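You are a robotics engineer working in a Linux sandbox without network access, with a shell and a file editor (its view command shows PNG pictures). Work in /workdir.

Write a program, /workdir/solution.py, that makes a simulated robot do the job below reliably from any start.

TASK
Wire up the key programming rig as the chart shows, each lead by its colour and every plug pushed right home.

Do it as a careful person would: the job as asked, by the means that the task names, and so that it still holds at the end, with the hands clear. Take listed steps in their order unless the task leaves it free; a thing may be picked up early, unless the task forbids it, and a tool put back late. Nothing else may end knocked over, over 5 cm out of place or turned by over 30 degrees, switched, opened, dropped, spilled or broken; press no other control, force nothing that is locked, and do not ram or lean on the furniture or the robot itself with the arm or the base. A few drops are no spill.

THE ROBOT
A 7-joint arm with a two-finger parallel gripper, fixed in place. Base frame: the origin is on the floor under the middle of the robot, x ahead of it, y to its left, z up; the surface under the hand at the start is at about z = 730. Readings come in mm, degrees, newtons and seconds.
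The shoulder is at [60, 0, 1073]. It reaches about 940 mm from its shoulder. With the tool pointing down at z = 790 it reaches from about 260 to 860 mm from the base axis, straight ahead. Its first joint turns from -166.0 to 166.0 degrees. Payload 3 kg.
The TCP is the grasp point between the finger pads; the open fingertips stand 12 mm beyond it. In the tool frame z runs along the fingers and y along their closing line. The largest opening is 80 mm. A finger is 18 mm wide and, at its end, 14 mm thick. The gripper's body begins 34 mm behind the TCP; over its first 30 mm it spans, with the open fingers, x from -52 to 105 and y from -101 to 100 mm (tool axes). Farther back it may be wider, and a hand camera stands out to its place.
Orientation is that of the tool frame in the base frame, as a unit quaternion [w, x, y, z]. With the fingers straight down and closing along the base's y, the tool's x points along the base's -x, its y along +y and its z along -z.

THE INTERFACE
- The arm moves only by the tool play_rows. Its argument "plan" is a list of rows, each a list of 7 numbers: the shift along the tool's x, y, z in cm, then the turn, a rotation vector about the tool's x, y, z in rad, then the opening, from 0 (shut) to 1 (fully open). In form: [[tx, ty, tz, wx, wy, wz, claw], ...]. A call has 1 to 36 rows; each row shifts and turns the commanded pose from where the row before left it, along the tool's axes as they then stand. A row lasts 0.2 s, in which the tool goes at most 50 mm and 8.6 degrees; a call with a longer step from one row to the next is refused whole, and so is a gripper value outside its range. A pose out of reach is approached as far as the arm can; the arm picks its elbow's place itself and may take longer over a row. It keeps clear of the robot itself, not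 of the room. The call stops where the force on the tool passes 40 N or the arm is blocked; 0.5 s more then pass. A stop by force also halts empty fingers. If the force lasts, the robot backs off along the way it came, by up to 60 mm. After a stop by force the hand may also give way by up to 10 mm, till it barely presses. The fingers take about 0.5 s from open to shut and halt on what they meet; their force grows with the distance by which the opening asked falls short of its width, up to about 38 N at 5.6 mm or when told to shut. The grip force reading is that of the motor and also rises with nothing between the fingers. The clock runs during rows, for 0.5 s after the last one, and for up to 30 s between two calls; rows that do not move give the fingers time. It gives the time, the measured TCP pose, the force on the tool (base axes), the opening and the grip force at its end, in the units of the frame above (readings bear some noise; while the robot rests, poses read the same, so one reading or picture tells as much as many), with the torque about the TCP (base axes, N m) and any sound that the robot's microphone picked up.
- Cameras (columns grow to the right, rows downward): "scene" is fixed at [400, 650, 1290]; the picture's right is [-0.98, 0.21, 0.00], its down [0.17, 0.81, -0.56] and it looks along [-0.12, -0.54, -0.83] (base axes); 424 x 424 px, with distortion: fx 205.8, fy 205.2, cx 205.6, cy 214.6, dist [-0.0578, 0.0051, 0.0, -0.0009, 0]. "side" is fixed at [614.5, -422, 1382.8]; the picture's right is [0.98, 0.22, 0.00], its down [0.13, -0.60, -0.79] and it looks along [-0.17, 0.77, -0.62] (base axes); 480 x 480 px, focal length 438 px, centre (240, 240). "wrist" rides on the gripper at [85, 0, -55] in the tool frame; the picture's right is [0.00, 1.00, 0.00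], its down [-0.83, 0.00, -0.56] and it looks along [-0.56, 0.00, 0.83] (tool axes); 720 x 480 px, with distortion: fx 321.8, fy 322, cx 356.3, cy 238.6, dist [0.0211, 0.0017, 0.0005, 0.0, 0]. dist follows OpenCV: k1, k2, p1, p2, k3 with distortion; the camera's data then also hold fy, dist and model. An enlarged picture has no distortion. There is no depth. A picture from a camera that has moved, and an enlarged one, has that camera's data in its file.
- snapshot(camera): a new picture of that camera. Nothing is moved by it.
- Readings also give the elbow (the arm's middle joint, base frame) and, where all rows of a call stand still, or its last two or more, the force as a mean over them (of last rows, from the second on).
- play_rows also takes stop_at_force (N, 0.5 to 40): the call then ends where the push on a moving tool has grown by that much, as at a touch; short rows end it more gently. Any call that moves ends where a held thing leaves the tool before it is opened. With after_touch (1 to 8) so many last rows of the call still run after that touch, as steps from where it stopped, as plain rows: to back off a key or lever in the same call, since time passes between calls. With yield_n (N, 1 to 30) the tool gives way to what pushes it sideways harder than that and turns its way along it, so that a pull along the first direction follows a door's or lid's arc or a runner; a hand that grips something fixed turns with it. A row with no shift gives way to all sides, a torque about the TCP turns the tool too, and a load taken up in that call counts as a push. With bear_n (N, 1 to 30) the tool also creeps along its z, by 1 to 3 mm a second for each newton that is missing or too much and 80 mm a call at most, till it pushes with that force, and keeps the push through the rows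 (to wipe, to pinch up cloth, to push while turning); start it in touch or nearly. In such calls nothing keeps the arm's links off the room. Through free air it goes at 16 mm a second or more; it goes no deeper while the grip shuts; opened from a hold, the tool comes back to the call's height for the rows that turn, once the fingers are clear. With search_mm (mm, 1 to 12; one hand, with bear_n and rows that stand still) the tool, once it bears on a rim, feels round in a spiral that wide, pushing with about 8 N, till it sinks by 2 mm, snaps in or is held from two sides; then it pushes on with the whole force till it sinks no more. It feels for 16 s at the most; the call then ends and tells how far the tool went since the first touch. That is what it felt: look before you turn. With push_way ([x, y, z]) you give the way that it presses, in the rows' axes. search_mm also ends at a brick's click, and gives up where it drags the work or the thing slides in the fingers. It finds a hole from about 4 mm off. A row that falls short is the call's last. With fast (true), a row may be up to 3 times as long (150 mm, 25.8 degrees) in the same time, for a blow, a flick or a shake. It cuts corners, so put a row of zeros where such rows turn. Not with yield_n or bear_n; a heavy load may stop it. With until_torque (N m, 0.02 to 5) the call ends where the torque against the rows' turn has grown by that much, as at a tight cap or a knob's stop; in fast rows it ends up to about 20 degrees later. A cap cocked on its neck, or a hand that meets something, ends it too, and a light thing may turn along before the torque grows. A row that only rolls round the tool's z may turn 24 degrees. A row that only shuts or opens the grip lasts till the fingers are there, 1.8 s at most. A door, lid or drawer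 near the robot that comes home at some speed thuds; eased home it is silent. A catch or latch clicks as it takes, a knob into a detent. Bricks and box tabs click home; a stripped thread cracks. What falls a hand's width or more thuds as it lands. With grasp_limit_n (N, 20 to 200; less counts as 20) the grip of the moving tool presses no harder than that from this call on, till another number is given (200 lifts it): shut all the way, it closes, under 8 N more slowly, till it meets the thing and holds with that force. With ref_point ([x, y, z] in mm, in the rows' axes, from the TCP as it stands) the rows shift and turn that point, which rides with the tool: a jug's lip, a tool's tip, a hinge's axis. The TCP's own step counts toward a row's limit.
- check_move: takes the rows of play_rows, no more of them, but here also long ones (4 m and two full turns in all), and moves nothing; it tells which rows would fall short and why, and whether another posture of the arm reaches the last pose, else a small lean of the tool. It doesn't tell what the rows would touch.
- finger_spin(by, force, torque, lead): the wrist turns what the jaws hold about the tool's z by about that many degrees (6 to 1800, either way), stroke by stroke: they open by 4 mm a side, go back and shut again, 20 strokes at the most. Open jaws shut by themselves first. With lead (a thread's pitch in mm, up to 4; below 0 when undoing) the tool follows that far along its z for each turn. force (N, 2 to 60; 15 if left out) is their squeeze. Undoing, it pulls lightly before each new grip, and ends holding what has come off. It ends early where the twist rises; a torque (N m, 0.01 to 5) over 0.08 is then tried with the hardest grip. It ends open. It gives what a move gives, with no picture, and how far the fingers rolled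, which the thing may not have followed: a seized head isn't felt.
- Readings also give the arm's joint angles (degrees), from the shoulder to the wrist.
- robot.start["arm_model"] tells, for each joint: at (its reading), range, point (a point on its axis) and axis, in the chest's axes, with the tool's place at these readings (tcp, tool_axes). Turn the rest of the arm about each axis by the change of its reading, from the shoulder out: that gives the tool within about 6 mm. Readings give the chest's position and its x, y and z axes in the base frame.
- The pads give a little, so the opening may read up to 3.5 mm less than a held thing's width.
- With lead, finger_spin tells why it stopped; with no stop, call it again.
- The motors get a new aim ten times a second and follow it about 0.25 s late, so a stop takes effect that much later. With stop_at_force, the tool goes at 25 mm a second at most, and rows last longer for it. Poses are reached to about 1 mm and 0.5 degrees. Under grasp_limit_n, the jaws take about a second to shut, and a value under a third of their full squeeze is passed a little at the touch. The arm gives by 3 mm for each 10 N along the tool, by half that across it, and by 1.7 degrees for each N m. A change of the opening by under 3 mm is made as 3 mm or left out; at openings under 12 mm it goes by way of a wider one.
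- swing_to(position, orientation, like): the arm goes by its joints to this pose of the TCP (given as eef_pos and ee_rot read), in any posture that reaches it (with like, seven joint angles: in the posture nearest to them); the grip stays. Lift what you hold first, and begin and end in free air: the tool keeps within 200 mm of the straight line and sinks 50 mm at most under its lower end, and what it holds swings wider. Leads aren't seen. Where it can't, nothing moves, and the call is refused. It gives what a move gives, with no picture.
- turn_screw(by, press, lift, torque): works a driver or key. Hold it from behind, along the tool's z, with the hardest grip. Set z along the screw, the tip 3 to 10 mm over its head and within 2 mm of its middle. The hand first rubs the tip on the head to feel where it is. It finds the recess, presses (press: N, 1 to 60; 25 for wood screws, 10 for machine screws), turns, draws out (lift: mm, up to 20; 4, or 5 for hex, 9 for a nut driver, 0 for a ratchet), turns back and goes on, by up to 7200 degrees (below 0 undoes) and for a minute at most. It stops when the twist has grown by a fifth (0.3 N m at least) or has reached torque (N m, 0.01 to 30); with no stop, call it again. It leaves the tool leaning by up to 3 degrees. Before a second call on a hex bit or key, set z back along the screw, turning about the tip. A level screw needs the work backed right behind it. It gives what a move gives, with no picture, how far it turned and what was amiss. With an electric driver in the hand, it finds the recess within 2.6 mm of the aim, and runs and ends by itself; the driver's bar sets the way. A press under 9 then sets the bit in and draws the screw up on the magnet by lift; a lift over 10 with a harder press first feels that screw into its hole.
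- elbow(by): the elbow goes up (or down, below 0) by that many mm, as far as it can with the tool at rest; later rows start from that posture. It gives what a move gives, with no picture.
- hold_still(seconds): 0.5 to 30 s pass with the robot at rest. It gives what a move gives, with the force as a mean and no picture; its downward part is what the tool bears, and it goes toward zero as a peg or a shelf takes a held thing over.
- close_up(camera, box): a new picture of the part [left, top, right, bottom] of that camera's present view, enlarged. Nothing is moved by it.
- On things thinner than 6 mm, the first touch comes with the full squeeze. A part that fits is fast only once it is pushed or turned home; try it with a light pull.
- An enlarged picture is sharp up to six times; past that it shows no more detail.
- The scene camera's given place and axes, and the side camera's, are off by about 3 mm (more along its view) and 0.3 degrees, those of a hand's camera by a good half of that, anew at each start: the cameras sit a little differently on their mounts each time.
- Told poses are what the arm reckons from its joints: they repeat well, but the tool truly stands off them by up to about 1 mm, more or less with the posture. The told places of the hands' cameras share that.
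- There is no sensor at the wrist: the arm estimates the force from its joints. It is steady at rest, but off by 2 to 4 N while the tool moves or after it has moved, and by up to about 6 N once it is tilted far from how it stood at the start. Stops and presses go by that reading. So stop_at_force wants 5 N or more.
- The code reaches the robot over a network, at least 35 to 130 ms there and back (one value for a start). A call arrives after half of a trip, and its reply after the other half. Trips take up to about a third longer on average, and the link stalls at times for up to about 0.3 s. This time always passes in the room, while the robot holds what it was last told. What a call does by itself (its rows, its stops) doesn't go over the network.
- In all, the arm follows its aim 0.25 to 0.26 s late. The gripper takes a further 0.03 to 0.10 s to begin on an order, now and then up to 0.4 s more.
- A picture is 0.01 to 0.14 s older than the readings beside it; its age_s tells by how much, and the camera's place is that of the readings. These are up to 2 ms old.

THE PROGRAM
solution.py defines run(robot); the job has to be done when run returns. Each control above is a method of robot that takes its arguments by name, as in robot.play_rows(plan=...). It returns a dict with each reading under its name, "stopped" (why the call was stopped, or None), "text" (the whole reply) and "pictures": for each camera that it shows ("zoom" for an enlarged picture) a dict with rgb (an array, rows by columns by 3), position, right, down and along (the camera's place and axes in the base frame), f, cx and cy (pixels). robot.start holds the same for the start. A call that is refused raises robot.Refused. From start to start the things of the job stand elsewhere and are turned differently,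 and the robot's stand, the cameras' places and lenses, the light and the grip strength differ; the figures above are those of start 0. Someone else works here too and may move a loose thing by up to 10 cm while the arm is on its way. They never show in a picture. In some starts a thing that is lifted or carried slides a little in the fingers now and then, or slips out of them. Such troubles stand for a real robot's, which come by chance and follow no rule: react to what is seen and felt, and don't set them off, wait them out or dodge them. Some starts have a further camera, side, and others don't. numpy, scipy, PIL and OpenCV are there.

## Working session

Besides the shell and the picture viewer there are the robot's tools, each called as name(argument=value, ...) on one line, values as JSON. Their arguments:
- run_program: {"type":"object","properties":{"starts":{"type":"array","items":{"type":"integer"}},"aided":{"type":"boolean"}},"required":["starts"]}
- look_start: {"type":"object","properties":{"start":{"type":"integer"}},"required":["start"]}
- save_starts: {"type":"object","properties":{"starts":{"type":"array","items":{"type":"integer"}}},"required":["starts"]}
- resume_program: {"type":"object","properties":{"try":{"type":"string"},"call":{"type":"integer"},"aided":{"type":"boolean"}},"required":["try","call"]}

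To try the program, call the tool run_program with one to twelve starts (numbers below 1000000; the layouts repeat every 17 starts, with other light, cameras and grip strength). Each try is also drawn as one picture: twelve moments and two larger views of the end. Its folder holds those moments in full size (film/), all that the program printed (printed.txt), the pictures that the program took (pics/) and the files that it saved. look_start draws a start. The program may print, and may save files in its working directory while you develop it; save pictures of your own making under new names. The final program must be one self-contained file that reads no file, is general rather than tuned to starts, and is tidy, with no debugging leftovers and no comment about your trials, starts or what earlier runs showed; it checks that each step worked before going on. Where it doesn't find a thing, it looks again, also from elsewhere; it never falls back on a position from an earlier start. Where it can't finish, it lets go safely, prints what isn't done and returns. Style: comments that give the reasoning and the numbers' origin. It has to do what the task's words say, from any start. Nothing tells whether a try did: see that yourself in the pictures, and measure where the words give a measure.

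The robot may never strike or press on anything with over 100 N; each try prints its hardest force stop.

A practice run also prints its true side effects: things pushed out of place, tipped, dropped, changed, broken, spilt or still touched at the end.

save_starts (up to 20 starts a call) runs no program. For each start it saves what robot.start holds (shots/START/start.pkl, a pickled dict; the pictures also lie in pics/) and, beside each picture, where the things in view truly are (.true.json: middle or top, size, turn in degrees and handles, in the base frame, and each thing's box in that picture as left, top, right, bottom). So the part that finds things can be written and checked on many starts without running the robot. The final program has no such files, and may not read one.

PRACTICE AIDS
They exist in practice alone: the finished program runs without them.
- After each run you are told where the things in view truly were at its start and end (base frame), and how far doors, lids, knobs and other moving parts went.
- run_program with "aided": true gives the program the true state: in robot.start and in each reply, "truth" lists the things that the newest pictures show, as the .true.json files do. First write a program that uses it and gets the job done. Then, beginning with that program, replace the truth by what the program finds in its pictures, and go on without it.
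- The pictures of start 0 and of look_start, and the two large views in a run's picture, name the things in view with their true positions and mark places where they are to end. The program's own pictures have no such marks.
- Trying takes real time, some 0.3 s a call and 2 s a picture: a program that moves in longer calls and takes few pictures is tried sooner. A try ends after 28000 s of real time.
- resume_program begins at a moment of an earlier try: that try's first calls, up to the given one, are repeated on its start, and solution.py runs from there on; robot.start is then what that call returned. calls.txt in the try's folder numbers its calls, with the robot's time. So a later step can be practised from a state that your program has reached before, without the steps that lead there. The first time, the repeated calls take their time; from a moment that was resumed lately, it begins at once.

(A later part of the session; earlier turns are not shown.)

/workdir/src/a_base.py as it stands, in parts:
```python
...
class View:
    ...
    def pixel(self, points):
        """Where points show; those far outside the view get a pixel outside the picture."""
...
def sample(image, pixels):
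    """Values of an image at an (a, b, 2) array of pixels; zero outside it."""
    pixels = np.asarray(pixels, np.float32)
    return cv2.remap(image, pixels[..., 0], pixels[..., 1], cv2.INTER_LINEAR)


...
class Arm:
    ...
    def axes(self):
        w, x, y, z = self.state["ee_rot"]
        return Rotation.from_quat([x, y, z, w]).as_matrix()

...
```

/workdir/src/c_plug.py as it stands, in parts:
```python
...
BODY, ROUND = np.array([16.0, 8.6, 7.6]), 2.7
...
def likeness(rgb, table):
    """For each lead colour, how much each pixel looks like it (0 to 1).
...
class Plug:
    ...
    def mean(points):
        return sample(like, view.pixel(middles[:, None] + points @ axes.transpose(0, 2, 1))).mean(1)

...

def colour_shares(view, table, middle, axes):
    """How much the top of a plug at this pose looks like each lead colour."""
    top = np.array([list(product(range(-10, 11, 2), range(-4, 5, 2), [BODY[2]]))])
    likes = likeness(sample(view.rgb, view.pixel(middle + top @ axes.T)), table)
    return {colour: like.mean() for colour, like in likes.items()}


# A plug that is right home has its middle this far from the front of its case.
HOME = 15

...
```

```bash
cd /workdir && cat src/d_plan.py && sed -n 1,290p src/e_job.py
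```

```text
# A lead that is set aside has its plugs this far to either side of its place and this far from the rig.
ASIDE_HALF, ASIDE_OUT = 25, 95


def overlap(first, second, margin):
    return np.maximum(0, np.minimum(first[1], second[1]) - np.maximum(first[0], second[0]) + margin)


def plan(loose, zones, places, asides=2):
    """The cheapest way to wire the loose leads: (cost, steps), a step being (colour, place or None).

    `loose` gives the stretch along the rig that each loose lead lies on, `zones` the stretch
    between each lead's sockets. A wired lead hangs out over the table and would trap whatever
    lies under it, so leads in the way are first set aside at one of `places`. Costs are
    millimetres of overlap; setting a lead aside counts as 25, and more if it is far.
    """
    if not loose:
        return 0, []
    rests = {colour: {name: span for name, span in loose.items() if name != colour} for colour in loose}
    # A finger beside a plug needs 20 mm up to the next cord.
    trapped = {colour: sum(overlap(zones[colour], span, 20) for span in rests[colour].values()) for colour in loose}
    free = [colour for colour in loose if trapped[colour] == 0]
    options = []
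    for colour in free[:1] or sorted(loose, key=trapped.get)[:2]:
        cost, steps = plan(rests[colour], zones, places, asides)
        options.append((cost + trapped[colour], [(colour, None)] + steps))
    spans = np.array([places - ASIDE_HALF - BODY[1], places + ASIDE_HALF + BODY[1]])
    for colour in loose if asides and not free else []:
        taken = list(rests[colour].values()) + [zones[name] for name in zones if name not in loose]
        costs = 25 + 2 * sum(overlap(spans, span, 20) for span in taken) + np.abs(places - np.mean(loose[colour])) / 25
        # For each lead that this one is in the way of, the best place that clears it, with 10 mm to spare if there is room.
        for index in {np.argmin(costs + overlap(spans, zones[name], 20) + overlap(spans, zones[name], 30) / 5)
                      for name in rests[colour] if overlap(zones[name], loose[colour], 20) > 0}:
            if costs[index] < 120:
                cost, steps = plan({**loose, colour: spans[:, index]}, zones, places, asides - 1)
                options.append((cost + costs[index], [(colour, places[index])] + steps))
    return min(options, key=lambda option: option[0])


class Scene:
    """The loose plugs and the cords, put together from views along the rig."""

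    def __init__(self, grounds):
        self.rig, self.points, self.cell = grounds[0].rig, grounds[0].points, grounds[0].cell
        off = np.array([np.where(ground.seen, np.abs(Ground.U - self.rig.local(ground.view.o)[0]), 1e4) for ground in grounds])
        self.seen = off.min(0) < 1e4
        self.masks, self.plugs = {}, {}
        for colour in TIPS:
            joined = np.take_along_axis(np.array([ground.maps[colour] for ground in grounds]), off.argmin(0)[None], 0)[0]
            self.masks[colour] = cv2.blur(joined, (3, 3)) > 0.55
            # A plug shows best in the view that is most nearly over it.
            ranked = sorted(((plug.score - distance[self.cell(plug.middle)] / 1500, plug)
                             for ground, distance in zip(grounds, off) for plug in ground.plugs(colour)),
                            key=lambda entry: -entry[0])
            self.plugs[colour] = []
            for _, plug in ranked:
                if not plug.among(self.plugs[colour]):
                    self.plugs[colour].append(plug)

    def lead(self, colour, plugs=()):
        """The cells that a lead covers: those that hang together with its plugs, or else the longest thin piece."""
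        mask = self.masks[colour]
        pieces = ndimage.label(cv2.dilate(mask.astype(np.uint8), np.ones((9, 9))))[0] * mask
        thin = mask & ~ndimage.binary_dilation(thick(mask), iterations=4)
        own = [pieces[self.cell(plug.middle)] for plug in plugs] or [np.bincount(pieces[thin], minlength=1).argmax()]
        return np.isin(pieces, own) & mask

    def span(self, colour, plugs):
        """The stretch along the rig that a lead covers, as far out as wired leads reach (180 mm)."""
        along = np.r_[Ground.U[self.lead(colour, plugs) & (Ground.D < 180)],
                      [self.rig.local(plug.middle)[0] for plug in plugs]]
        return along.min(), along.max()

    def free_spot(self, colour, start, last_place):
        """A place near `start` with room for a plug of this colour and for the fingers beside it."""
        distance = np.linalg.norm((self.points - start)[..., :2], axis=-1)
        things = np.any([mask for name, mask in self.masks.items() if name != colour], 0) | ~self.seen
        things |= thick(self.masks[colour]) & (distance > 20)
        cost = 60 * cv2.blur(things.astype(np.float32), (64, 70)) + distance / 60
        cost[(Ground.D < 115) | (Ground.D > TABLE_EDGE - 70) | (Ground.U < 0) | (Ground.U > last_place)] = np.inf
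        best = np.unravel_index(cost.argmin(), cost.shape)
        return self.rig.point(Ground.U[best], Ground.D[best], BODY[2])


# What stands in the hand's way, as (u from, u to, d to, h to) in the rig's frame: its cases and their bolts.
FIXTURES = [(-35, 595, 0, 83)] + [(u - 12, u + 12, 24, 9) for u in (0, 112, 231, 351, 473, 565)]
# The fingertips pass 15 mm over the cases, and over any cord, with the TCP at this height.
TRAVEL = 110
# A lead is 350 mm from plug to plug: its far plug stays put within this distance, and hangs free from this height.
SLACK, HANG = 270, 390
# These leads have flat tips, which go in only with the plug lying flat.
FLAT = ("white", "blue")


class Held:
    """A plug that the hand holds: its middle in the tool frame, and the tool's pitch that holds it level."""

    def __init__(self, colour, offset, pitch, opening):
        self.colour, self.offset, self.pitch, self.opening = colour, offset, pitch, opening
        # The pads give by 1 mm: a plug reads 16.2 mm, or 14.2 mm when it lies on its side.
        self.on_side = opening < 15.2

    def pose(self, middle, yaw):
        return middle - tool_axes(yaw, self.pitch) @ self.offset, yaw, self.pitch


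class Job:
    def __init__(self, robot):
        self.robot, self.arm = robot, Arm(robot)
        self.rig = self.wiring = self.last_place = self.scene = self.held = None
        self.seated = set()
        # Plugs at which a grasp failed, and how often each lead has given trouble.
        self.snags, self.troubles = [], dict.fromkeys(TIPS, 0)

    # Looking

    def travel(self, pose):
        """Goes to a pose with an empty hand, by a way that is high enough for cases and cords."""
        floor = self.rig.origin[2] + TRAVEL
        raised = [(np.r_[place[:2], floor], yaw, pitch) for place, yaw, pitch in (self.arm.pose, pose) if place[2] < floor - 1]
        return self.arm.fly(*raised, pose)

    def pitch_for(self, place, yaw, least=10):
        """The least pitch with which the arm reaches `place`, or 26 degrees, at which the camera meets the table.

        The wrist is 207 mm up the tool and 88 mm nearer the shoulder, and reaches 700 mm.
        """
        for pitch in range(least, 27):
            wrist = place - 207 * tool_axes(yaw, pitch)[:, 2] - 88 * heading(bearing(place))
            if np.linalg.norm(wrist - SHOULDER) < 690:
                break
        return pitch

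    def find_rig(self):
        """Finds the rig roughly from afar, then exactly from three views of its sockets."""
        arm = self.arm
        views = [View(pic) for pic in self.robot.start["pictures"].values()]
        # If the first pictures mislead, the hand camera looks round the robot from 300 mm over the table.
        for way in (None, 0, 45, 90, -45, -90):
            if way is not None:
                arm.fly((np.r_[SHOULDER[:2], TABLE + 300] + 450 * heading(way), way, 0))
                views.append(arm.look())
            rig = guess_rig(views)[0]
            arm.fly((rig.point(282, 170, 300), rig.yaw, 0))
            views.append(arm.look())
            rig, score = guess_rig(views[-1:])
            log("guess", rig.origin, rig.yaw, score)  # DEV
            if score < 0.2:
                continue
            arm.grip(80)
            fronts, calibrated = [], False
            for u in (100, 282, 465):
                arm.fly((rig.point(u, 120, 170), rig.yaw, 5))
                calibrated = calibrated or calibrate(arm)
                fronts.append(arm.look())
            self.rig = rig = fit_rig(fronts, rig)
            if rig:
                # The table goes on for 270 mm beyond the last socket, but the arm's reach may end sooner.
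                self.last_place = max(u for u in range(400, 720, 5)
                                      if u == 400 or self.pitch_for(rig.point(u, ASIDE_OUT, 18), rig.yaw) <= 22)
                log("rig", rig.origin, rig.yaw, calibrated, arm.mount_error, "last", self.last_place)  # DEV
                return
            arm.rise(130)
        raise Trouble("the rig was not found")

    def find_wiring(self):
        """Reads the chart, which leans behind the rig with lines 7.5 mm wide."""
        for zoom, u in product((1.5, 1), (282, 200, 364)):
            chart = self.rig.point(u, -200, 80)
            self.travel((self.rig.point(u, 150, 250), self.rig.yaw, 20))
            view = self.arm.look(chart, zoom)
            dump("chart", view, self.arm, rig=vars(self.rig))  # DEV
            self.wiring = read_chart(view, self.rig, 7.5 * view.K[0, 0] / np.linalg.norm(chart - view.o))
            if self.wiring:
                return
        raise Trouble("the chart could not be read")

    def look_down(self, point, yaw, height, zoom=1):
        """The table as seen from straight over `point`, with the TCP at `height`.

        At a pitch of -20 degrees the camera is 61 mm behind the TCP and the fingers are out of the way.
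        """
        place = np.r_[point[:2], self.rig.origin[2] + height] + 61 * heading(yaw)
        pitch = self.pitch_for(place, yaw, -20)
        self.travel((place - 61 * (pitch + 20) / 30 * heading(yaw), yaw, pitch))
        ground = Ground(self.arm.look(point, zoom), self.rig)
        dump("near" if zoom > 1 else "over", ground.view, self.arm, rig=vars(self.rig))  # DEV
        return ground

    def survey(self, places=(60, 300, 540)):
        self.arm.claw = 0.5
        places = sorted(places, reverse=bool(self.rig.local(self.arm.aim)[0] > 300))
        self.scene = Scene([self.look_down(self.rig.point(u, 180, 0), self.rig.yaw, 250) for u in places])
        self.arm.straighten()

    def open_sockets(self, colour):
        return [socket for socket in self.wiring[colour] if socket not in self.seated]

    def loose_plugs(self, colour):
        """The plugs of a lead that lie on the table. A seated one shows as if it lay right at the rig."""
        plugs = [plug for plug in self.scene.plugs[colour] if self.rig.local(plug.middle)[1] > 25 or all(
            abs(self.rig.local(plug.middle)[0] - SOCKETS[k]) > 45 for k in self.seated & set(self.wiring[colour]))]
        return plugs[:len(self.open_sockets(colour))]

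    # Picking

    def headroom(self, place, yaw, pitch, opening):
        """The least gap between the hand and the rig with its seated plugs."""
        body = [[x, y, -34] for x in (-32, -16, 0, 16, 32) for y in range(-102, 103, 12)]
        camera = [[x, y, -34] for x in (60, 75, 89) for y in (-20, 0, 20)]
        tips = [[x, s * (opening / 2 + y), 12] for x in (-9, 9) for y in (0, 7, 14) for s in (-1, 1)]
        u, d, h = self.rig.local(place + np.array(body + camera + tips) @ tool_axes(yaw, pitch).T).T
        boxes = FIXTURES + [(SOCKETS[k] - 9, SOCKETS[k] + 9, 46, 50) for k in self.seated]
        return min(np.max([left - u, u - right, d - out, h - top], 0).min() for left, right, out, top in boxes)

    def judge(self, ground, room, point, yaw, pitch, opening, lowest):
        """What speaks against setting the fingers down about `point`: (cost, pose, opening).

        The fingertips go to `lowest` over the table; for a plug, 2 mm higher where a cord lies under them.
        """
        feet = np.array([[x, s * (opening / 2 + y), 0] for x in range(-9, 10, 2) for y in range(0, 17, 2) for s in (-1, 1)])
        under = ground.cell(point + feet @ spin("z", yaw).T)
        cords, lean = ground.busy[under].mean(), np.radians(pitch)
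        height = lowest + 2 * (cords > 0.03 and lowest > 2) + 12 * np.cos(lean) + 9 * np.sin(lean)
        pose = np.r_[point[:2], self.rig.origin[2] + height] - 8 * np.sin(lean) * heading(yaw), yaw, pitch
        cost = 20 * cords + 5 * max(0, 2.5 - room[under].min()) + 5 * max(0, 4 - self.headroom(*pose, opening))
        # The last joint turns the hand up to 160 degrees from the way the arm points.
        return cost + 3 * max(0, abs(wrap(yaw - bearing(point))) - 145), pose, opening

    def best_grasp(self, ground, plug, pitch):
        """The best grasp of a plug. The pads turn and centre it, so the hand need not be quite in line."""
        room, options = ground.room(plug), []
        for twist, slide, (play, aside) in product((0, -10, 10, -20, 20, -30, 30), (0, -3, 3, -6),
                                                   ((10, 0), (6, 0), (7, -2), (7, 2))):
            opening = 2 * BODY[1] / np.cos(np.radians(twist)) + 18 * np.tan(np.radians(abs(twist))) + play
            point = plug.middle + spin("z", plug.yaw) @ [slide - 2.5, aside, 0]
            cost, *grasp = self.judge(ground, room, point, plug.yaw + twist, pitch, opening, 3.5)
            options.append((cost + abs(twist) / 10 + abs(slide) / 3 + (play < 10) + abs(aside) / 2, *grasp))
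        return min(options, key=lambda option: option[0])

    def take(self, pose, opening):
        """Sets the open fingers down gently and shuts them. False if they are stopped on the way."""
        arm = self.arm
        place, yaw, pitch = pose
        arm.claw = round(opening / 80, 2)
        clear = self.headroom(place + 45 * UP, yaw, pitch, opening) > 8
        if not arm.fly(*[(place + h * UP, yaw, pitch) for h in (95, 90, 45)[:2 + clear]], step=30):
            rep(arm, "short")  # DEV
            return False
        if not arm.move(pose, step=5, stop_at_force=10):
            rep(arm, "blocked")  # DEV
            if np.linalg.norm(arm.place - place) > 3:
                return False
            arm.rise(0.7)
        rep(arm, "down")  # DEV
        arm.grip(0)
        return True

    def pick(self, plug, pitch):
        """Takes a plug from the table by its sides, after a close look at how it lies now."""
        arm, colour = self.arm, plug.colour
        arm.claw = 0.5
        yaw = bearing(plug.middle) + np.clip(wrap(plug.yaw - bearing(plug.middle)), -130, 130)
        ground = self.look_down(plug.middle, yaw, TRAVEL, 2)
        near = plug.near(ground.plugs(colour), 20)
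        if not near:
            raise Trouble(f"the {colour} plug is no longer where it was")
        plug = near[0]
        cost, pose, opening = self.best_grasp(ground, plug, max(pitch, self.pitch_for(plug.middle + 10 * UP, plug.yaw)))
        log("pick", colour, self.rig.local(plug.middle), wrap(plug.yaw - self.rig.yaw), plug.score, "cost", cost, "twist", pose[1] - plug.yaw, "open", opening, "pitch", pose[2])  # DEV
        if cost > 14 or plug.near(self.snags, 6):
            self.tug(colour, plug)
            raise Trouble(f"the {colour} plug had to be pulled into the open")
        # A cord that is caught beside the plug adds 3 mm to the opening.
        if not (self.take(pose, opening) and 13 < arm.state["opening"] < 17.8):
            self.snags.append(plug)
            rep(arm, "snag")  # DEV
            raise Trouble(f"the fingers did not get hold of the {colour} plug")
        offset = (plug.middle - arm.place) @ arm.axes * [1, 0, 1]
        view = arm.look(arm.place + arm.axes @ offset, 4)
        dump("h0", view, arm, held=dict(offset=offset, pitch=pose[2], colour=colour), table=ground.table, rig=vars(self.rig))  # DEV
        shares = colour_shares(view, ground.table, plug.middle, spin("z", pose[1]))
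        if max(shares.values()) > shares[colour] + 0.6:
            raise Trouble(f"what the fingers found is not the {colour} plug")
        self.held = Held(colour, offset, pose[2], arm.state["opening"])
        if self.held.on_side and colour in FLAT:
            raise Trouble(f"the {colour} plug lies on its side")

    def tug(self, colour, plug):
        """Pulls a lead by its cord, to bring a plug that is hemmed in, or not in sight (None), into the open."""
        arm, rig = self.arm, self.rig
        if plug is None:
            cord = self.scene.points[self.scene.lead(colour) & (Ground.D > 60)]
            if len(cord) < 50:
                raise Trouble(f"the {colour} lead is not in sight")
            target = cord[np.linalg.norm(cord - cord.mean(0), axis=1).argmin()]
        else:
            target = plug.middle - 32 * heading(plug.yaw)
        ground = self.look_down(target, rig.yaw, TRAVEL + 30, 1.5)
        room, options = ground.room(), []
        for point, way in zip(*ground.cords(colour)):
            yaw = bearing(point) + wrap(2 * (way - bearing(point))) / 2
            cost, *grasp = self.judge(ground, room, point, yaw, self.pitch_for(point + 10 * UP, yaw, 4), 18, 0.5)
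            cost += np.linalg.norm((point - target)[:2]) / 12 + 6 * len(Plug(colour, point, yaw, 0).near(self.snags, 10))
            options.append((cost, point, *grasp))
        cost, point, pose, opening = min(options, key=lambda option: option[0], default=(np.inf, None, None, None))
        if cost > 25:
            raise Trouble(f"there is no room for the fingers at the {colour} lead")
        log("tug", colour, rig.local(point), wrap(pose[1] - rig.yaw), "cost", cost, "from target", np.linalg.norm((point - target)[:2]))  # DEV
        if not (self.take(pose, opening) and 1.5 < arm.state["opening"] < 11):
            self.snags.append(Plug(colour, point, pose[1], 0))
            rep(arm, "snag")  # DEV
            raise Trouble(f"the fingers did not get hold of the {colour} cord")
        rep(arm, "cord")  # DEV
        # The cord is stiff enough for the plug to follow the hand, also as it turns toward the rig.
        start = point if plug is None else plug.middle
        self.held = Held(colour, (start - arm.place) @ arm.axes, pose[2], arm.state["opening"])
        turn = 0 if plug is None else np.clip(wrap(rig.yaw - plug.yaw), -55, 55)
        self.lay_down(self.scene.free_spot(colour, start, self.last_place), pose[1] + turn)

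    # Carrying

    def holds(self):
        return abs(self.arm.state["opening"] - self.held.opening) < 2.5 and self.arm.state["opening"] > 1

    def haul(self, *poses, step=30, **options):
        reached = self.arm.fly(*poses, step=step, **options)
        if not self.holds():
            rep(self.arm, "slip")  # DEV
            raise Trouble(f"the {self.held.colour} lead slipped out of the fingers")
        if not reached:
            rep(self.arm, "haul")  # DEV
            raise Trouble(f"the way with the {self.held.colour} lead is blocked")

    def carry(self, goal, other=None, landing=None):
        """Brings the held plug's middle to 85 mm over the table at `goal`, pointing at the rig.

        With a `landing` the whole lead is lifted, and its other plug, which lies at `other`, is
        let down at that place along the rig. It hangs 65 mm behind the hand.
        """
        rig = self.rig
        place, yaw, pitch = self.arm.pose
        u, d, _ = rig.local(place)
        goal_u, goal_d, _ = rig.local(goal)
        end = self.held.pose(rig.point(goal_u, goal_d, 85), rig.yaw)
        if landing is None:
            self.haul((place + 25 * UP, yaw, pitch), (rig.point(u, max(d, 70), 95), yaw, pitch), end)
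            return

        def aloft(u, d, h):
            return rig.point(u, d, h), rig.yaw, self.pitch_for(rig.point(u, d, h), rig.yaw)

        other_u, other_d, _ = rig.local(other)
        # A lead that is caught on another must not be torn: the lift ends at a pull of 12 N.
        self.haul((place + 25 * UP, yaw, pitch), aloft((u + other_u) / 2, max(d, 110), 200),
                  aloft(np.clip(other_u, 0, self.last_place - 40), np.clip(other_d, 110, 160), HANG), stop_at_force=12)
        self.haul(aloft(landing, 70, HANG), step=25)
        self.robot.hold_still(seconds=2)
        truth(self, "over")  # DEV
        self.haul(aloft(landing, 70, 320), aloft((landing + goal_u) / 2, 150, 200), end, step=15)

    def let_go(self):
        """Opens just enough to pass a neighbouring plug, and lifts the hand off."""
        self.held = None
        self.arm.grip(max(18, self.arm.state["opening"] + 10))
        self.arm.rise(max(0, TRAVEL - self.rig.local(self.arm.aim)[2]), step=20)

    def lay_down(self, spot, yaw):
        """Lays the held plug on the table at `spot`, with the hand turned to `yaw`."""
        place, old_yaw, pitch = self.arm.pose
        goal = self.held.pose(spot + 1.5 * UP, yaw)
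        if np.linalg.norm((goal[0] - place)[:2]) > 5:
```

```bash
cd /workdir && sed -n 290,530p src/e_job.py; cat dev.py; cat lg.sh; cat ov.py; cat dv.py; cat t27.py
```

```text
        if np.linalg.norm((goal[0] - place)[:2]) > 5:
            # On the way the hand's body, 34 mm up the fingers, passes over the cases and the wired cords.
            height = self.rig.origin[2] + 65
            self.haul((np.r_[place[:2], max(place[2], height)], old_yaw, pitch), (np.r_[goal[0][:2], height], *goal[1:]), step=15)
        self.arm.move((goal[0] + 15 * UP, *goal[1:]), step=15)
        self.arm.move(goal, step=4, stop_at_force=8)
        self.let_go()

    def get_clear(self):
        """Ends a step that went wrong: lays down what is still held, where there is room, and lifts the hand."""
        try:
            if self.held and self.holds():
                self.lay_down(self.scene.free_spot(self.held.colour, self.arm.place, self.last_place), self.rig.yaw)
        except (Trouble, self.robot.Refused) as trouble:
            print(trouble)
        self.let_go()

    # Plugging in

    def measure_hold(self, stations):
        """Looks how the plug sits in the fingers, since it may have slid, with its middle at each station."""
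        arm, held, views = self.arm, self.held, []
        for station in stations:
            self.haul(held.pose(station, self.rig.yaw), step=15)
            view = arm.look(arm.place + arm.axes @ held.offset, 4)
            dump("hand", view, arm, held=dict(vars(held)), rig=vars(self.rig))  # DEV
            view.o, view.M = CAMERA_PLACE + arm.mount_error, views[0].M if views else view.M @ arm.axes
            views.append(view)
        body = BODY[[0, 2, 1]] if held.on_side else BODY
        offset, axes, share = fit_held(views, held.offset, tool_axes(0, held.pitch).T, body)
        pitch = np.degrees(np.arctan2(axes[2, 0], -axes[0, 0]))
        log("held", held.offset, held.pitch, "->", offset, pitch, "share", share)  # DEV
        if share < 0.4:
            raise Trouble(f"the {held.colour} plug does not sit properly in the fingers")
        held.offset, held.pitch = offset, pitch

    def press(self, pose, depth, length):
        """Pushes the held plug along `pose(ahead)` until it bears firmly. True if it snapped home on the way."""
        arm = self.arm
        rest, ahead, snapped = arm.force, depth() + 9, False
        for _ in range(25):
            moved = arm.move(pose(ahead), step=2)
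            snapped = snapped or "snap" in arm.heard
            force = (rest - arm.force) @ self.rig.into
            log("  push", ahead, "depth", depth(), "F", force, "side", self.rig.local(arm.force - rest + self.rig.origin)[[0, 2]], arm.heard, arm.state["stopped"])  # DEV
            # Plugs take up to 25 N. One that bears 15 N before it has gone in by 4 mm has missed the hole.
            if not (moved and self.holds()) or force > (22 if snapped else 32) or (force > 15 and depth() < 4) or depth() > length + 12:
                break
            # The arm is a spring of up to 3.6 N a millimetre, so this step can't take the force much over 30 N.
            ahead += np.clip((30 - force) / 3.6, 1.5, 7)
        arm.move(pose(depth() + 0.5), step=4)
        return snapped

    def push(self, hole, aside):
        """One try at the socket, aimed `aside` (along, up) from its middle. True if the plug snapped home."""
        arm, rig, held = self.arm, self.rig, self.held
        length = TIPS[held.colour]
        target = hole + aside[0] * rig.along + aside[1] * UP
        tip = held.offset + (length + BODY[0]) * tool_axes(0, held.pitch)[0]
        error = np.zeros(3)

        def pose(depth):
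            return held.pose(target - error + (depth - length - BODY[0]) * rig.into, rig.yaw)

        def depth():
            return (arm.place + arm.axes @ tip - target) @ rig.into

        self.haul(pose(-14), step=12)
        # The joints' friction leaves the hand up to 1.5 mm off its aim; take that out on the way in.
        for gap in (-8, -3):
            arm.move(pose(gap), step=3)
            miss = arm.place + arm.axes @ tip - target
            error += 0.7 * (miss - (miss @ rig.into) * rig.into)
        snapped = self.holds() and self.press(pose, depth, length)
        if not snapped:
            self.haul(pose(-14), step=4)
        return snapped

    def plug_in(self, socket):
        arm, rig = self.arm, self.rig
        for tries in (((0, 0),), ((0, 0), (0, 1.5), (0, -1.5), (1.5, 0), (-1.5, 0))):
            self.measure_hold([rig.point(SOCKETS[socket], 72, h) for h in (85, SOCKET_HEIGHT)])
            hole = rig.point(SOCKETS[socket], 0, SOCKET_HEIGHT)
            home = self.held.pose(hole - HOME * rig.into, rig.yaw)
            if self.headroom(*home, 17) < 2 or self.held.pitch > 32:
                raise Trouble(f"the {self.held.colour} plug sits too far askew in the fingers")
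            view = arm.look(hole, 5)
            dump("socket", view, arm, socket=socket, rig=vars(rig))  # DEV
            seen = fit_socket(view, rig, socket)
            log("socket", socket, None if seen is None else rig.local(seen) - rig.local(hole))  # DEV
            hole = (hole if seen is None else seen) - 0.4 * UP
            if any(self.push(hole, aside) for aside in tries):
                self.seated.add(socket)
                self.let_go()
                return
        raise Trouble(f"the {self.held.colour} plug does not go into socket {socket + 1}")

    # The leads

    def bring(self, plug, socket, place, other=None, landing=None):
        """Puts a plug into `socket`, or with none lays it down at `place` along the rig."""
        rig = self.rig
        goal = rig.point(place, ASIDE_OUT, BODY[2]) if socket is None else rig.point(place, 15, SOCKET_HEIGHT)
        self.pick(plug, self.pitch_for(goal + 10 * UP, rig.yaw))
        self.carry(goal if socket is None else goal - 57 * rig.into, other, landing)
        if socket is None:
            self.lay_down(goal, rig.yaw)
        else:
            self.plug_in(socket)

    def choose_ends(self, colour, plugs, goals):
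        """Which of a lead's plugs goes first (0 is the left one), and where to let the other down.

        The cord drags the other plug until it is about 100 mm to the side of the first. If that
        way is long or leads through other leads, the lead is lifted instead; else the place is None.
        """
        along = [self.rig.local(plug.middle)[0] for plug in plugs]
        things = [self.scene.span(name, self.loose_plugs(name)) for name in TIPS if name != colour and self.loose_plugs(name)]
        things += [(SOCKETS[k] - 8, SOCKETS[k] + 8) for k in self.seated] + [(-200, -50), (self.last_place + 30, 900)]
        first = int(np.mean(goals) > np.mean(along))
        start = along[1 - first]
        end = np.clip(start, goals[first] - 100, goals[first] + 100)
        short = np.linalg.norm(plugs[1 - first].middle - self.rig.point(goals[first], 72, BODY[2])) < SLACK
        if short and (abs(end - start) < 30 or not any(overlap(sorted((start, end)), span, 10) for span in things)):
            return first, None
        # A plug that is let down lies at least 62 mm from the first, with its tip turned away from it.
        options = []
        for (first, side), offset in product(((0, 1), (1, -1)), (62, 75, 90, 105, 120)):
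            landing = goals[first] + side * offset
            stretch = sorted((landing - side * 30, landing + side * (22 + 0.8 * TIPS[colour])))
            options.append((sum(overlap(stretch, span, 8) for span in things) + offset / 20, first, landing))
        return min(options)[1:]

    def move_lead(self, colour, place):
        """Wires a loose lead, or sets it aside at `place`."""
        rig = self.rig
        plugs = self.loose_plugs(colour)
        # Left and right as seen along the plugs, so that the cord does not come to cross itself.
        way = sum(heading(plug.yaw) for plug in plugs) + 0.5 * rig.into
        plugs.sort(key=lambda plug: np.cross(plug.middle, way)[2])
        sockets = self.wiring[colour] if place is None else (None, None)
        goals = SOCKETS[list(sockets)] if place is None else np.array([place - ASIDE_HALF, place + ASIDE_HALF])
        first, landing = self.choose_ends(colour, plugs, goals)
        log("ends", colour, "first", first, "goal", goals[first], "landing", landing)  # DEV
        second = 1 - first
        self.bring(plugs[first], sockets[first], goals[first], plugs[second].middle, landing)
        self.survey([np.clip(goals[first] + (80 if second else -80), 60, 540)])
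        laid = rig.point(goals[first], ASIDE_OUT, BODY[2])
        rest = [plug for plug in self.loose_plugs(colour) if place is None or np.linalg.norm(plug.middle - laid) > 15]
        if rest:
            self.bring(max(rest, key=lambda plug: np.linalg.norm(plug.middle - laid)), sockets[second], goals[second])

    def next_step(self, colours):
        """What to do next, from a fresh look at the table: (colour, place to set it aside or None)."""
        self.survey()
        plugs = {colour: self.loose_plugs(colour) for colour in colours}
        # A lead that is half wired or has a plug missing comes first, unless it keeps giving trouble.
        odd = [colour for colour in colours if len(plugs[colour]) < 2]
        loose = {colour: self.scene.span(colour, plugs[colour]) for colour in colours if colour not in odd}
        if odd and (not loose or min(self.troubles[colour] for colour in odd) < 4):
            return min(odd, key=self.troubles.get), None
        zones = {colour: SOCKETS[list(pair)] for colour, pair in self.wiring.items()}
        cost, steps = plan(loose, zones, np.arange(10.0, self.last_place - ASIDE_HALF, 5))
        log("plan", loose, cost, steps)  # DEV
        return steps[0]

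    def do_step(self, colour, place):
        plugs, sockets = self.loose_plugs(colour), self.open_sockets(colour)
        if len(plugs) < len(sockets):
            self.survey((0, 180, 400, 580))
            if len(self.loose_plugs(colour)) < len(sockets):
                self.tug(colour, None)
                raise Trouble(f"a {colour} plug was not in sight")
        elif len(sockets) == 1:
            self.bring(plugs[0], sockets[0], SOCKETS[sockets[0]])
        else:
            self.move_lead(colour, place)

    def inspect(self):
        """Looks at every seated plug, since a cord may have pulled on it. Returns one that stands out, if any."""
        rig = self.rig
        self.arm.claw = 1.0
        for group in np.array_split(np.arange(len(SOCKETS)), 6):
            u = SOCKETS[group].mean()
            self.travel((rig.point(u, 30, 150), rig.yaw, self.pitch_for(rig.point(u, 30, 150), rig.yaw, -5)))
            view = self.arm.look(rig.point(u, 25, SOCKET_HEIGHT), 2.5)
            dump("end", view, self.arm, rig=vars(rig), group=group)  # DEV
            for colour, socket in product(self.wiring, group):
                if socket in self.seated & set(self.wiring[colour]):
                    out = fit_seated(view, rig, socket, colour)
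                    if out is None or out > 1.5:
                        return colour, socket, out
        return None

    def press_again(self, colour, socket, out):
        """Grips a plug that stands `out` in its socket (None: doubtful) and pushes it home."""
        arm, rig = self.arm, self.rig
        middle = rig.point(SOCKETS[socket], HOME + (out or 0), SOCKET_HEIGHT)
        pitch = self.pitch_for(middle + 10 * UP, rig.yaw)
        held = Held(colour, np.array([-3.0, 0, 9.5]), pitch, 16.2)
        self.travel(held.pose(middle + 95 * UP, rig.yaw))
        if not self.take(held.pose(middle, rig.yaw), 27):
            raise Trouble(f"the fingers did not get to the {colour} plug in socket {socket + 1}")
        if arm.state["opening"] < 13:
            self.seated.remove(socket)
            raise Trouble(f"the {colour} plug has come out of socket {socket + 1}")
        held.opening, self.held, start = arm.state["opening"], held, arm.place
        length = TIPS[colour]
        self.press(lambda depth: (start + (depth - length) * rig.into, rig.yaw, pitch),
                   lambda: length + (arm.place - start) @ rig.into, length)
        self.let_go()

    def work(self):
        self.find_rig()
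        self.find_wiring()
        for _ in range(60):
            colours = [colour for colour in self.wiring if self.open_sockets(colour) and self.troubles[colour] < 12]
            fault = None if colours else self.inspect()
            if not colours and (fault is None or self.troubles[fault[0]] >= 12):
                break
            step = fault or self.next_step(colours)
            save(self)  # DEV
            try:
                if fault:
                    self.troubles[fault[0]] += 3
                    self.press_again(*fault)
                else:
                    self.do_step(*step)
            except (Trouble, self.robot.Refused) as trouble:
                print(trouble)
                log("TROUBLE", trouble)  # DEV
                self.troubles[step[0]] += 1
                self.get_clear()
        self.travel((self.rig.point(300, 150, 250), self.rig.yaw, 0))
        log("END", sorted(self.seated), self.troubles)  # DEV


def run(robot):
    Job(robot).work()


import pickle as _pk, time as _tm
_log=open('log.txt','a'); _n=[0]; _t0=_tm.time()
def _f(x):
    if isinstance(x,(float,np.floating)): return round(float(x),2)
    if isinstance(x,np.ndarray): return np.round(x,1)
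    if isinstance(x,dict): return {k:_f(v) for k,v in x.items()}
    if isinstance(x,(list,tuple)): return [_f(v) for v in x]
    return x
def log(*a):
    print(*[_f(x) for x in a],file=_log,flush=True)
np.set_printoptions(suppress=True,linewidth=200)
def dump(tag,view,arm,**k):
    _n[0]+=1; log(f'   [{_n[0]:03d}_{tag}] t',arm.state['time'],'real',round(_tm.time()-_t0))
    _pk.dump(dict(v=dict(view.__dict__),pos=arm.place,R=arm.axes,mount=arm.mount_error,state={a:b for a,b in arm.state.items() if a!='pictures'},**k),open(f'{_n[0]:03d}_{tag}.pkl','wb'))
def extra(s):
    return [l for l in s['text'].split('\n') if l.split(':')[0] not in ('time','eef_pos','ee_rot','force','torque','opening','grip_force','joint angles','elbow','chest position','chest axes','mean force') and not l.startswith('joints allow')]
def rep(arm,tag=''):
    s=arm.state
    log('  ',tag,'e',np.round(arm.place-arm.aim,1),'F',s['force'],'o',s['opening'],s['grip_force'],'j',[round(j) for j in s['joint angles']],extra(s))
def truth(job,tag):
    s=job.robot.snapshot(camera='scene'); dump('scene',View(s['pictures']['scene']),job.arm)
    for t in s.get('truth',[]):
        if t['name']==job.held.colour+' plug': log('  truth',tag,job.rig.local(np.array(t['centre'])),t.get('tilt'),t.get('foot_top_z'),'hand',job.rig.local(job.arm.place))
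def save(job):
    log('   state t',job.arm.state['time'],'seated',sorted(job.seated))
#!/bin/bash
# short form of a run's log
grep -vE "^   \[|  down e|  push|^socket|^   state" runs/$1/log.txt | sed -E "s/^plan \{[^}]*\}/plan/; s/'//g; s/ +/ /g" | cut -c1-${2:-200}
# montage of dumps matching patterns: ov.py RUN cols scale pattern...
from dv import *
fs=sorted(f for p in sys.argv[4:] for f in glob.glob(f'runs/{sys.argv[1]}/*{p}*.pkl'))
ims=[]
for f in fs:
    im=bgr(L(f)['view']); cv2.putText(im,f.split('/')[-2][4:]+' '+os.path.basename(f)[:-4],(5,470),0,.9,(255,0,255),2); ims.append(im)
mont(ims,int(sys.argv[2]),'v/a.png',float(sys.argv[3]))
import pickle,cv2,sys,glob,json,os,numpy as np
from mont import mont
np.set_printoptions(suppress=True,precision=2,linewidth=170)
_src=''.join(open(f).read() for f in sorted(glob.glob('/workdir/src/*.py')))
open('/workdir/core.py','w').write(_src)
from core import *
import core
core.log=lambda *a: None
WIRING={'white': (0, 1), 'black': (2, 4), 'blue': (3, 6), 'red': (5, 7), 'green': (8, 9), 'yellow': (10, 11)}
def L(f):
    d=pickle.load(open(f,'rb'))
    if 'v' in d:
        v=View.__new__(View); v.__dict__.update(d['v']); d['view']=v
    elif 'pic' in d: d['view']=View(d['pic'])
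    return d
def PV(f):
    p=json.load(open(f[:-4]+'.json')); p['rgb']=np.ascontiguousarray(cv2.imread(f)[...,::-1]); return View(p)
def bgr(v): return np.ascontiguousarray(v.rgb[...,::-1])
def ortho(v,o,a,b,ar,br,res):
    A,B=np.meshgrid(np.arange(*ar,res),np.arange(*br,res))
    return sample(v.rgb,v.pixel(o+A[...,None]*a+B[...,None]*b))[...,::-1].copy()
if __name__=='__main__':
    mont([bgr(L(f'{sys.argv[1]}/{t}.pkl')['view']) for t in sys.argv[4:]],int(sys.argv[2]),'v/a.png',float(sys.argv[3]))
from dv import *
out=[]
core.log=lambda *a: out.append(f'{a[1]}:{a[3]:.1f}/{a[5]:.2f}/{a[7]:.2f}')
for run in sys.argv[1:]:
    for f in sorted(glob.glob(f'runs/{run}/*end.pkl')):
        d=L(f); rig=Rig(d['rig']['origin'],d['rig']['yaw']); u=rig.local(d['pos'])[0]
        for c,p in WIRING.items():
            for k in p:
                if abs(SOCKETS[k]-u)<60: fit_seated(d['view'],rig,k,c)
    print(run,' '.join(out)); out.clear()
    for f in sorted(glob.glob(f'runs/{run}/*h0.pkl')):
        d=L(f); h=d['held']; sh=colour_shares(d['view'],d['table'],d['pos']+d['R']@h['offset'],d['R']@tool_axes(0,h['pitch']).T)
        out.append(f"{h['colour'][:3]}:{sh[h['colour']]:.1f}/{max(v for k,v in sh.items() if k!=h['colour']):.1f}")
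    print('   ',' '.join(out)); out.clear()
```

```bash
cd /workdir && ls runs | tail -8 && python3 t27.py 014_start10 014_start3 014_start7 && python3 ov.py 014_start10 5 0.42 h0
```

```text
009_start0
010_start0
011_start0
012_start10
013_start10
014_start10
014_start3
014_start7
014_start10 0:0.0/0.89/1.00 1:0.0/0.89/1.00 2:-0.2/0.68/1.00 4:-0.5/0.70/1.00 3:0.0/0.82/1.00 6:-0.2/0.80/1.00 5:-0.2/0.80/1.00 7:0.0/0.79/1.00 8:0.0/0.74/1.00 9:0.0/0.73/1.00 10:0.5/0.86/1.00 11:0.5/0.84/1.00
    red:1.0/0.0 red:1.0/0.0 yel:0.7/0.0 yel:1.0/0.0 blu:1.0/0.0 blu:0.5/0.3 gre:1.0/0.0 gre:1.0/0.0 whi:0.7/0.0 whi:1.0/0.0 bla:1.0/0.0 bla:1.0/0.0 blu:1.0/0.0 blu:1.0/0.0 red:1.0/0.0 red:0.0/0.9
014_start3 0:1.0/0.89/1.00 1:0.8/0.89/1.00 2:0.2/0.69/1.00 4:0.5/0.72/1.00 3:0.5/0.82/1.00 6:0.2/0.82/1.00 5:0.2/0.81/1.00 7:-0.2/0.79/1.00 8:0.0/0.76/1.00 9:0.0/0.75/1.00 10:0.0/0.87/1.00 11:0.2/0.85/1.00
    red:1.0/0.0 red:1.0/0.0 blu:1.0/0.0 blu:1.0/0.0 yel:0.9/0.0 yel:1.0/0.0 blu:1.0/0.0 blu:1.0/0.0 gre:0.9/0.0 gre:1.0/0.0 whi:0.7/0.0 whi:0.9/0.0 whi:0.3/0.4 bla:1.0/0.0 bla:0.9/0.0 blu:1.0/0.0 blu:1.0/0.0 red:1.0/0.0 red:1.0/0.0 red:1.0/0.0 red:0.8/0.0
014_start7 0:0.8/0.89/1.00 1:0.8/0.89/1.00 2:0.0/0.66/1.00 4:0.2/0.72/1.00 3:0.5/0.81/1.00 6:1.0/0.80/1.00 5:0.8/0.80/1.00 7:0.0/0.79/1.00 8:0.2/0.75/1.00 9:0.2/0.74/1.00 10:0.2/0.86/1.00 11:-3.0/0.40/0.00
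    yel:1.0/0.0 yel:0.7/0.0 blu:1.0/0.0 blu:1.0/0.0 gre:1.0/0.0 gre:1.0/0.0 whi:0.9/0.0 whi:0.3/0.6 whi:0.3/0.5 whi:0.8/0.0 whi:0.6/0.3 bla:1.0/0.0 bla:0.9/0.0 blu:1.0/0.0 blu:1.0/0.0 red:1.0/0.0 red:0.2/0.5 yel:0.8/0.0 whi:1.0/0.0
```

View /workdir/v/a.png

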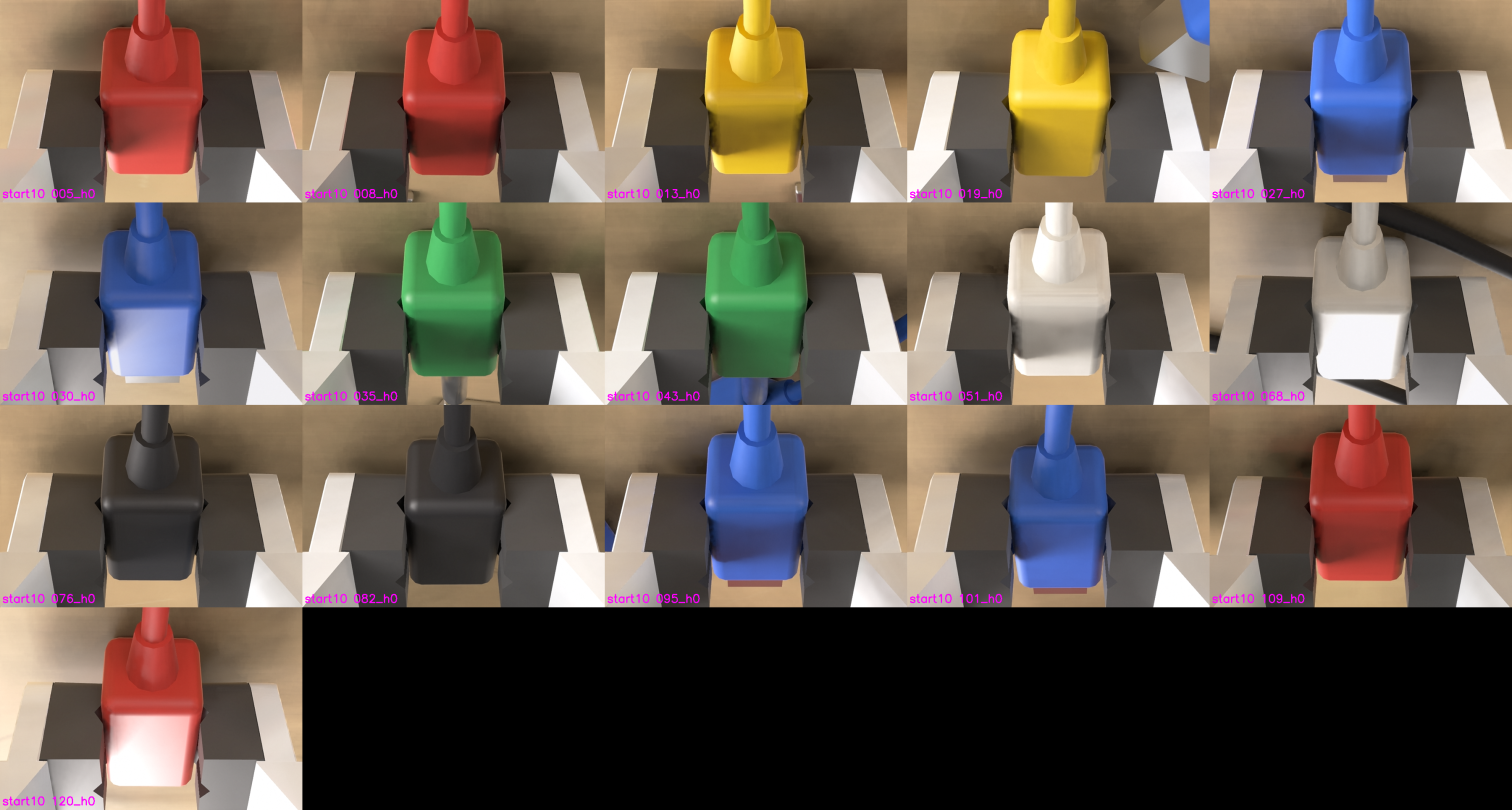

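```bash
cd /workdir && python3 - <<'E'
import re
p='src/c_plug.py'; s=open(p).read()
old=s[s.index('def colour_shares'):s.index('# A plug that is right home')]
new='''def colour_shares(view, table, middle, axes):
    """How much a plug at this pose looks like each lead colour, on its top or its back: either may glare."""
    faces = np.array([list(product((-8, -4, 0, 4, 8), (-4, -2, 2, 4), [BODY[2]])),
                      list(product([-BODY[0]], (-7, -6, 6, 7), (-4, -2, 0, 2, 4)))])
    likes = likeness(sample(view.rgb, view.pixel(middle + faces @ axes.T)), table)
    return {colour: like.mean(1).max() for colour, like in likes.items()}


'''
s=s.replace(old,new); open(p,'w').write(s)
E
python3 t27.py 014_start10 014_start3 014_start7 013_start10 011_start0; python3 ov.py 014_start7 5 0.42 h0
```

```text
014_start10 0:0.0/0.89/1.00 1:0.0/0.89/1.00 2:-0.2/0.68/1.00 4:-0.5/0.70/1.00 3:0.0/0.82/1.00 6:-0.2/0.80/1.00 5:-0.2/0.80/1.00 7:0.0/0.79/1.00 8:0.0/0.74/1.00 9:0.0/0.73/1.00 10:0.5/0.86/1.00 11:0.5/0.84/1.00
    red:1.0/0.0 red:1.0/0.0 yel:1.0/0.0 yel:1.0/0.0 blu:1.0/0.0 blu:1.0/0.3 gre:1.0/0.0 gre:1.0/0.0 whi:0.8/0.0 whi:1.0/0.1 bla:1.0/0.0 bla:1.0/0.0 blu:1.0/0.0 blu:1.0/0.0 red:1.0/0.0 red:0.9/0.9
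014_start3 0:1.0/0.89/1.00 1:0.8/0.89/1.00 2:0.2/0.69/1.00 4:0.5/0.72/1.00 3:0.5/0.82/1.00 6:0.2/0.82/1.00 5:0.2/0.81/1.00 7:-0.2/0.79/1.00 8:0.0/0.76/1.00 9:0.0/0.75/1.00 10:0.0/0.87/1.00 11:0.2/0.85/1.00
    red:1.0/0.0 red:1.0/0.0 blu:1.0/0.0 blu:1.0/0.0 yel:0.9/0.0 yel:1.0/0.2 blu:1.0/0.0 blu:1.0/0.0 gre:1.0/0.0 gre:1.0/0.0 whi:0.7/0.0 whi:0.9/0.1 whi:0.7/0.4 bla:1.0/0.0 bla:0.9/0.0 blu:1.0/0.0 blu:1.0/0.0 red:1.0/0.0 red:1.0/0.0 red:1.0/0.0 red:1.0/0.0
014_start7 0:0.8/0.89/1.00 1:0.8/0.89/1.00 2:0.0/0.66/1.00 4:0.2/0.72/1.00 3:0.5/0.81/1.00 6:1.0/0.80/1.00 5:0.8/0.80/1.00 7:0.0/0.79/1.00 8:0.2/0.75/1.00 9:0.2/0.74/1.00 10:0.2/0.86/1.00 11:-3.0/0.40/0.00
    yel:1.0/0.0 yel:0.8/0.0 blu:1.0/0.0 blu:1.0/0.0 gre:1.0/0.0 gre:1.0/0.0 whi:0.9/0.0 whi:0.5/0.6 whi:0.6/0.5 whi:0.9/0.0 whi:0.6/0.3 bla:1.0/0.0 bla:0.8/0.0 blu:1.0/0.0 blu:1.0/0.0 red:1.0/0.0 red:1.0/0.5 yel:0.9/0.0 whi:1.0/0.0
013_start10 Traceback (most recent call last):
  File "/workdir/t27.py", line 12, in <module>
    d=L(f); h=d['held']; sh=colour_shares(d['view'],d['table'],d['pos']+d['R']@h['offset'],d['R']@tool_axes(0,h['pitch']).T)
                                                    ~^^^^^^^^^
KeyError: 'table'
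```

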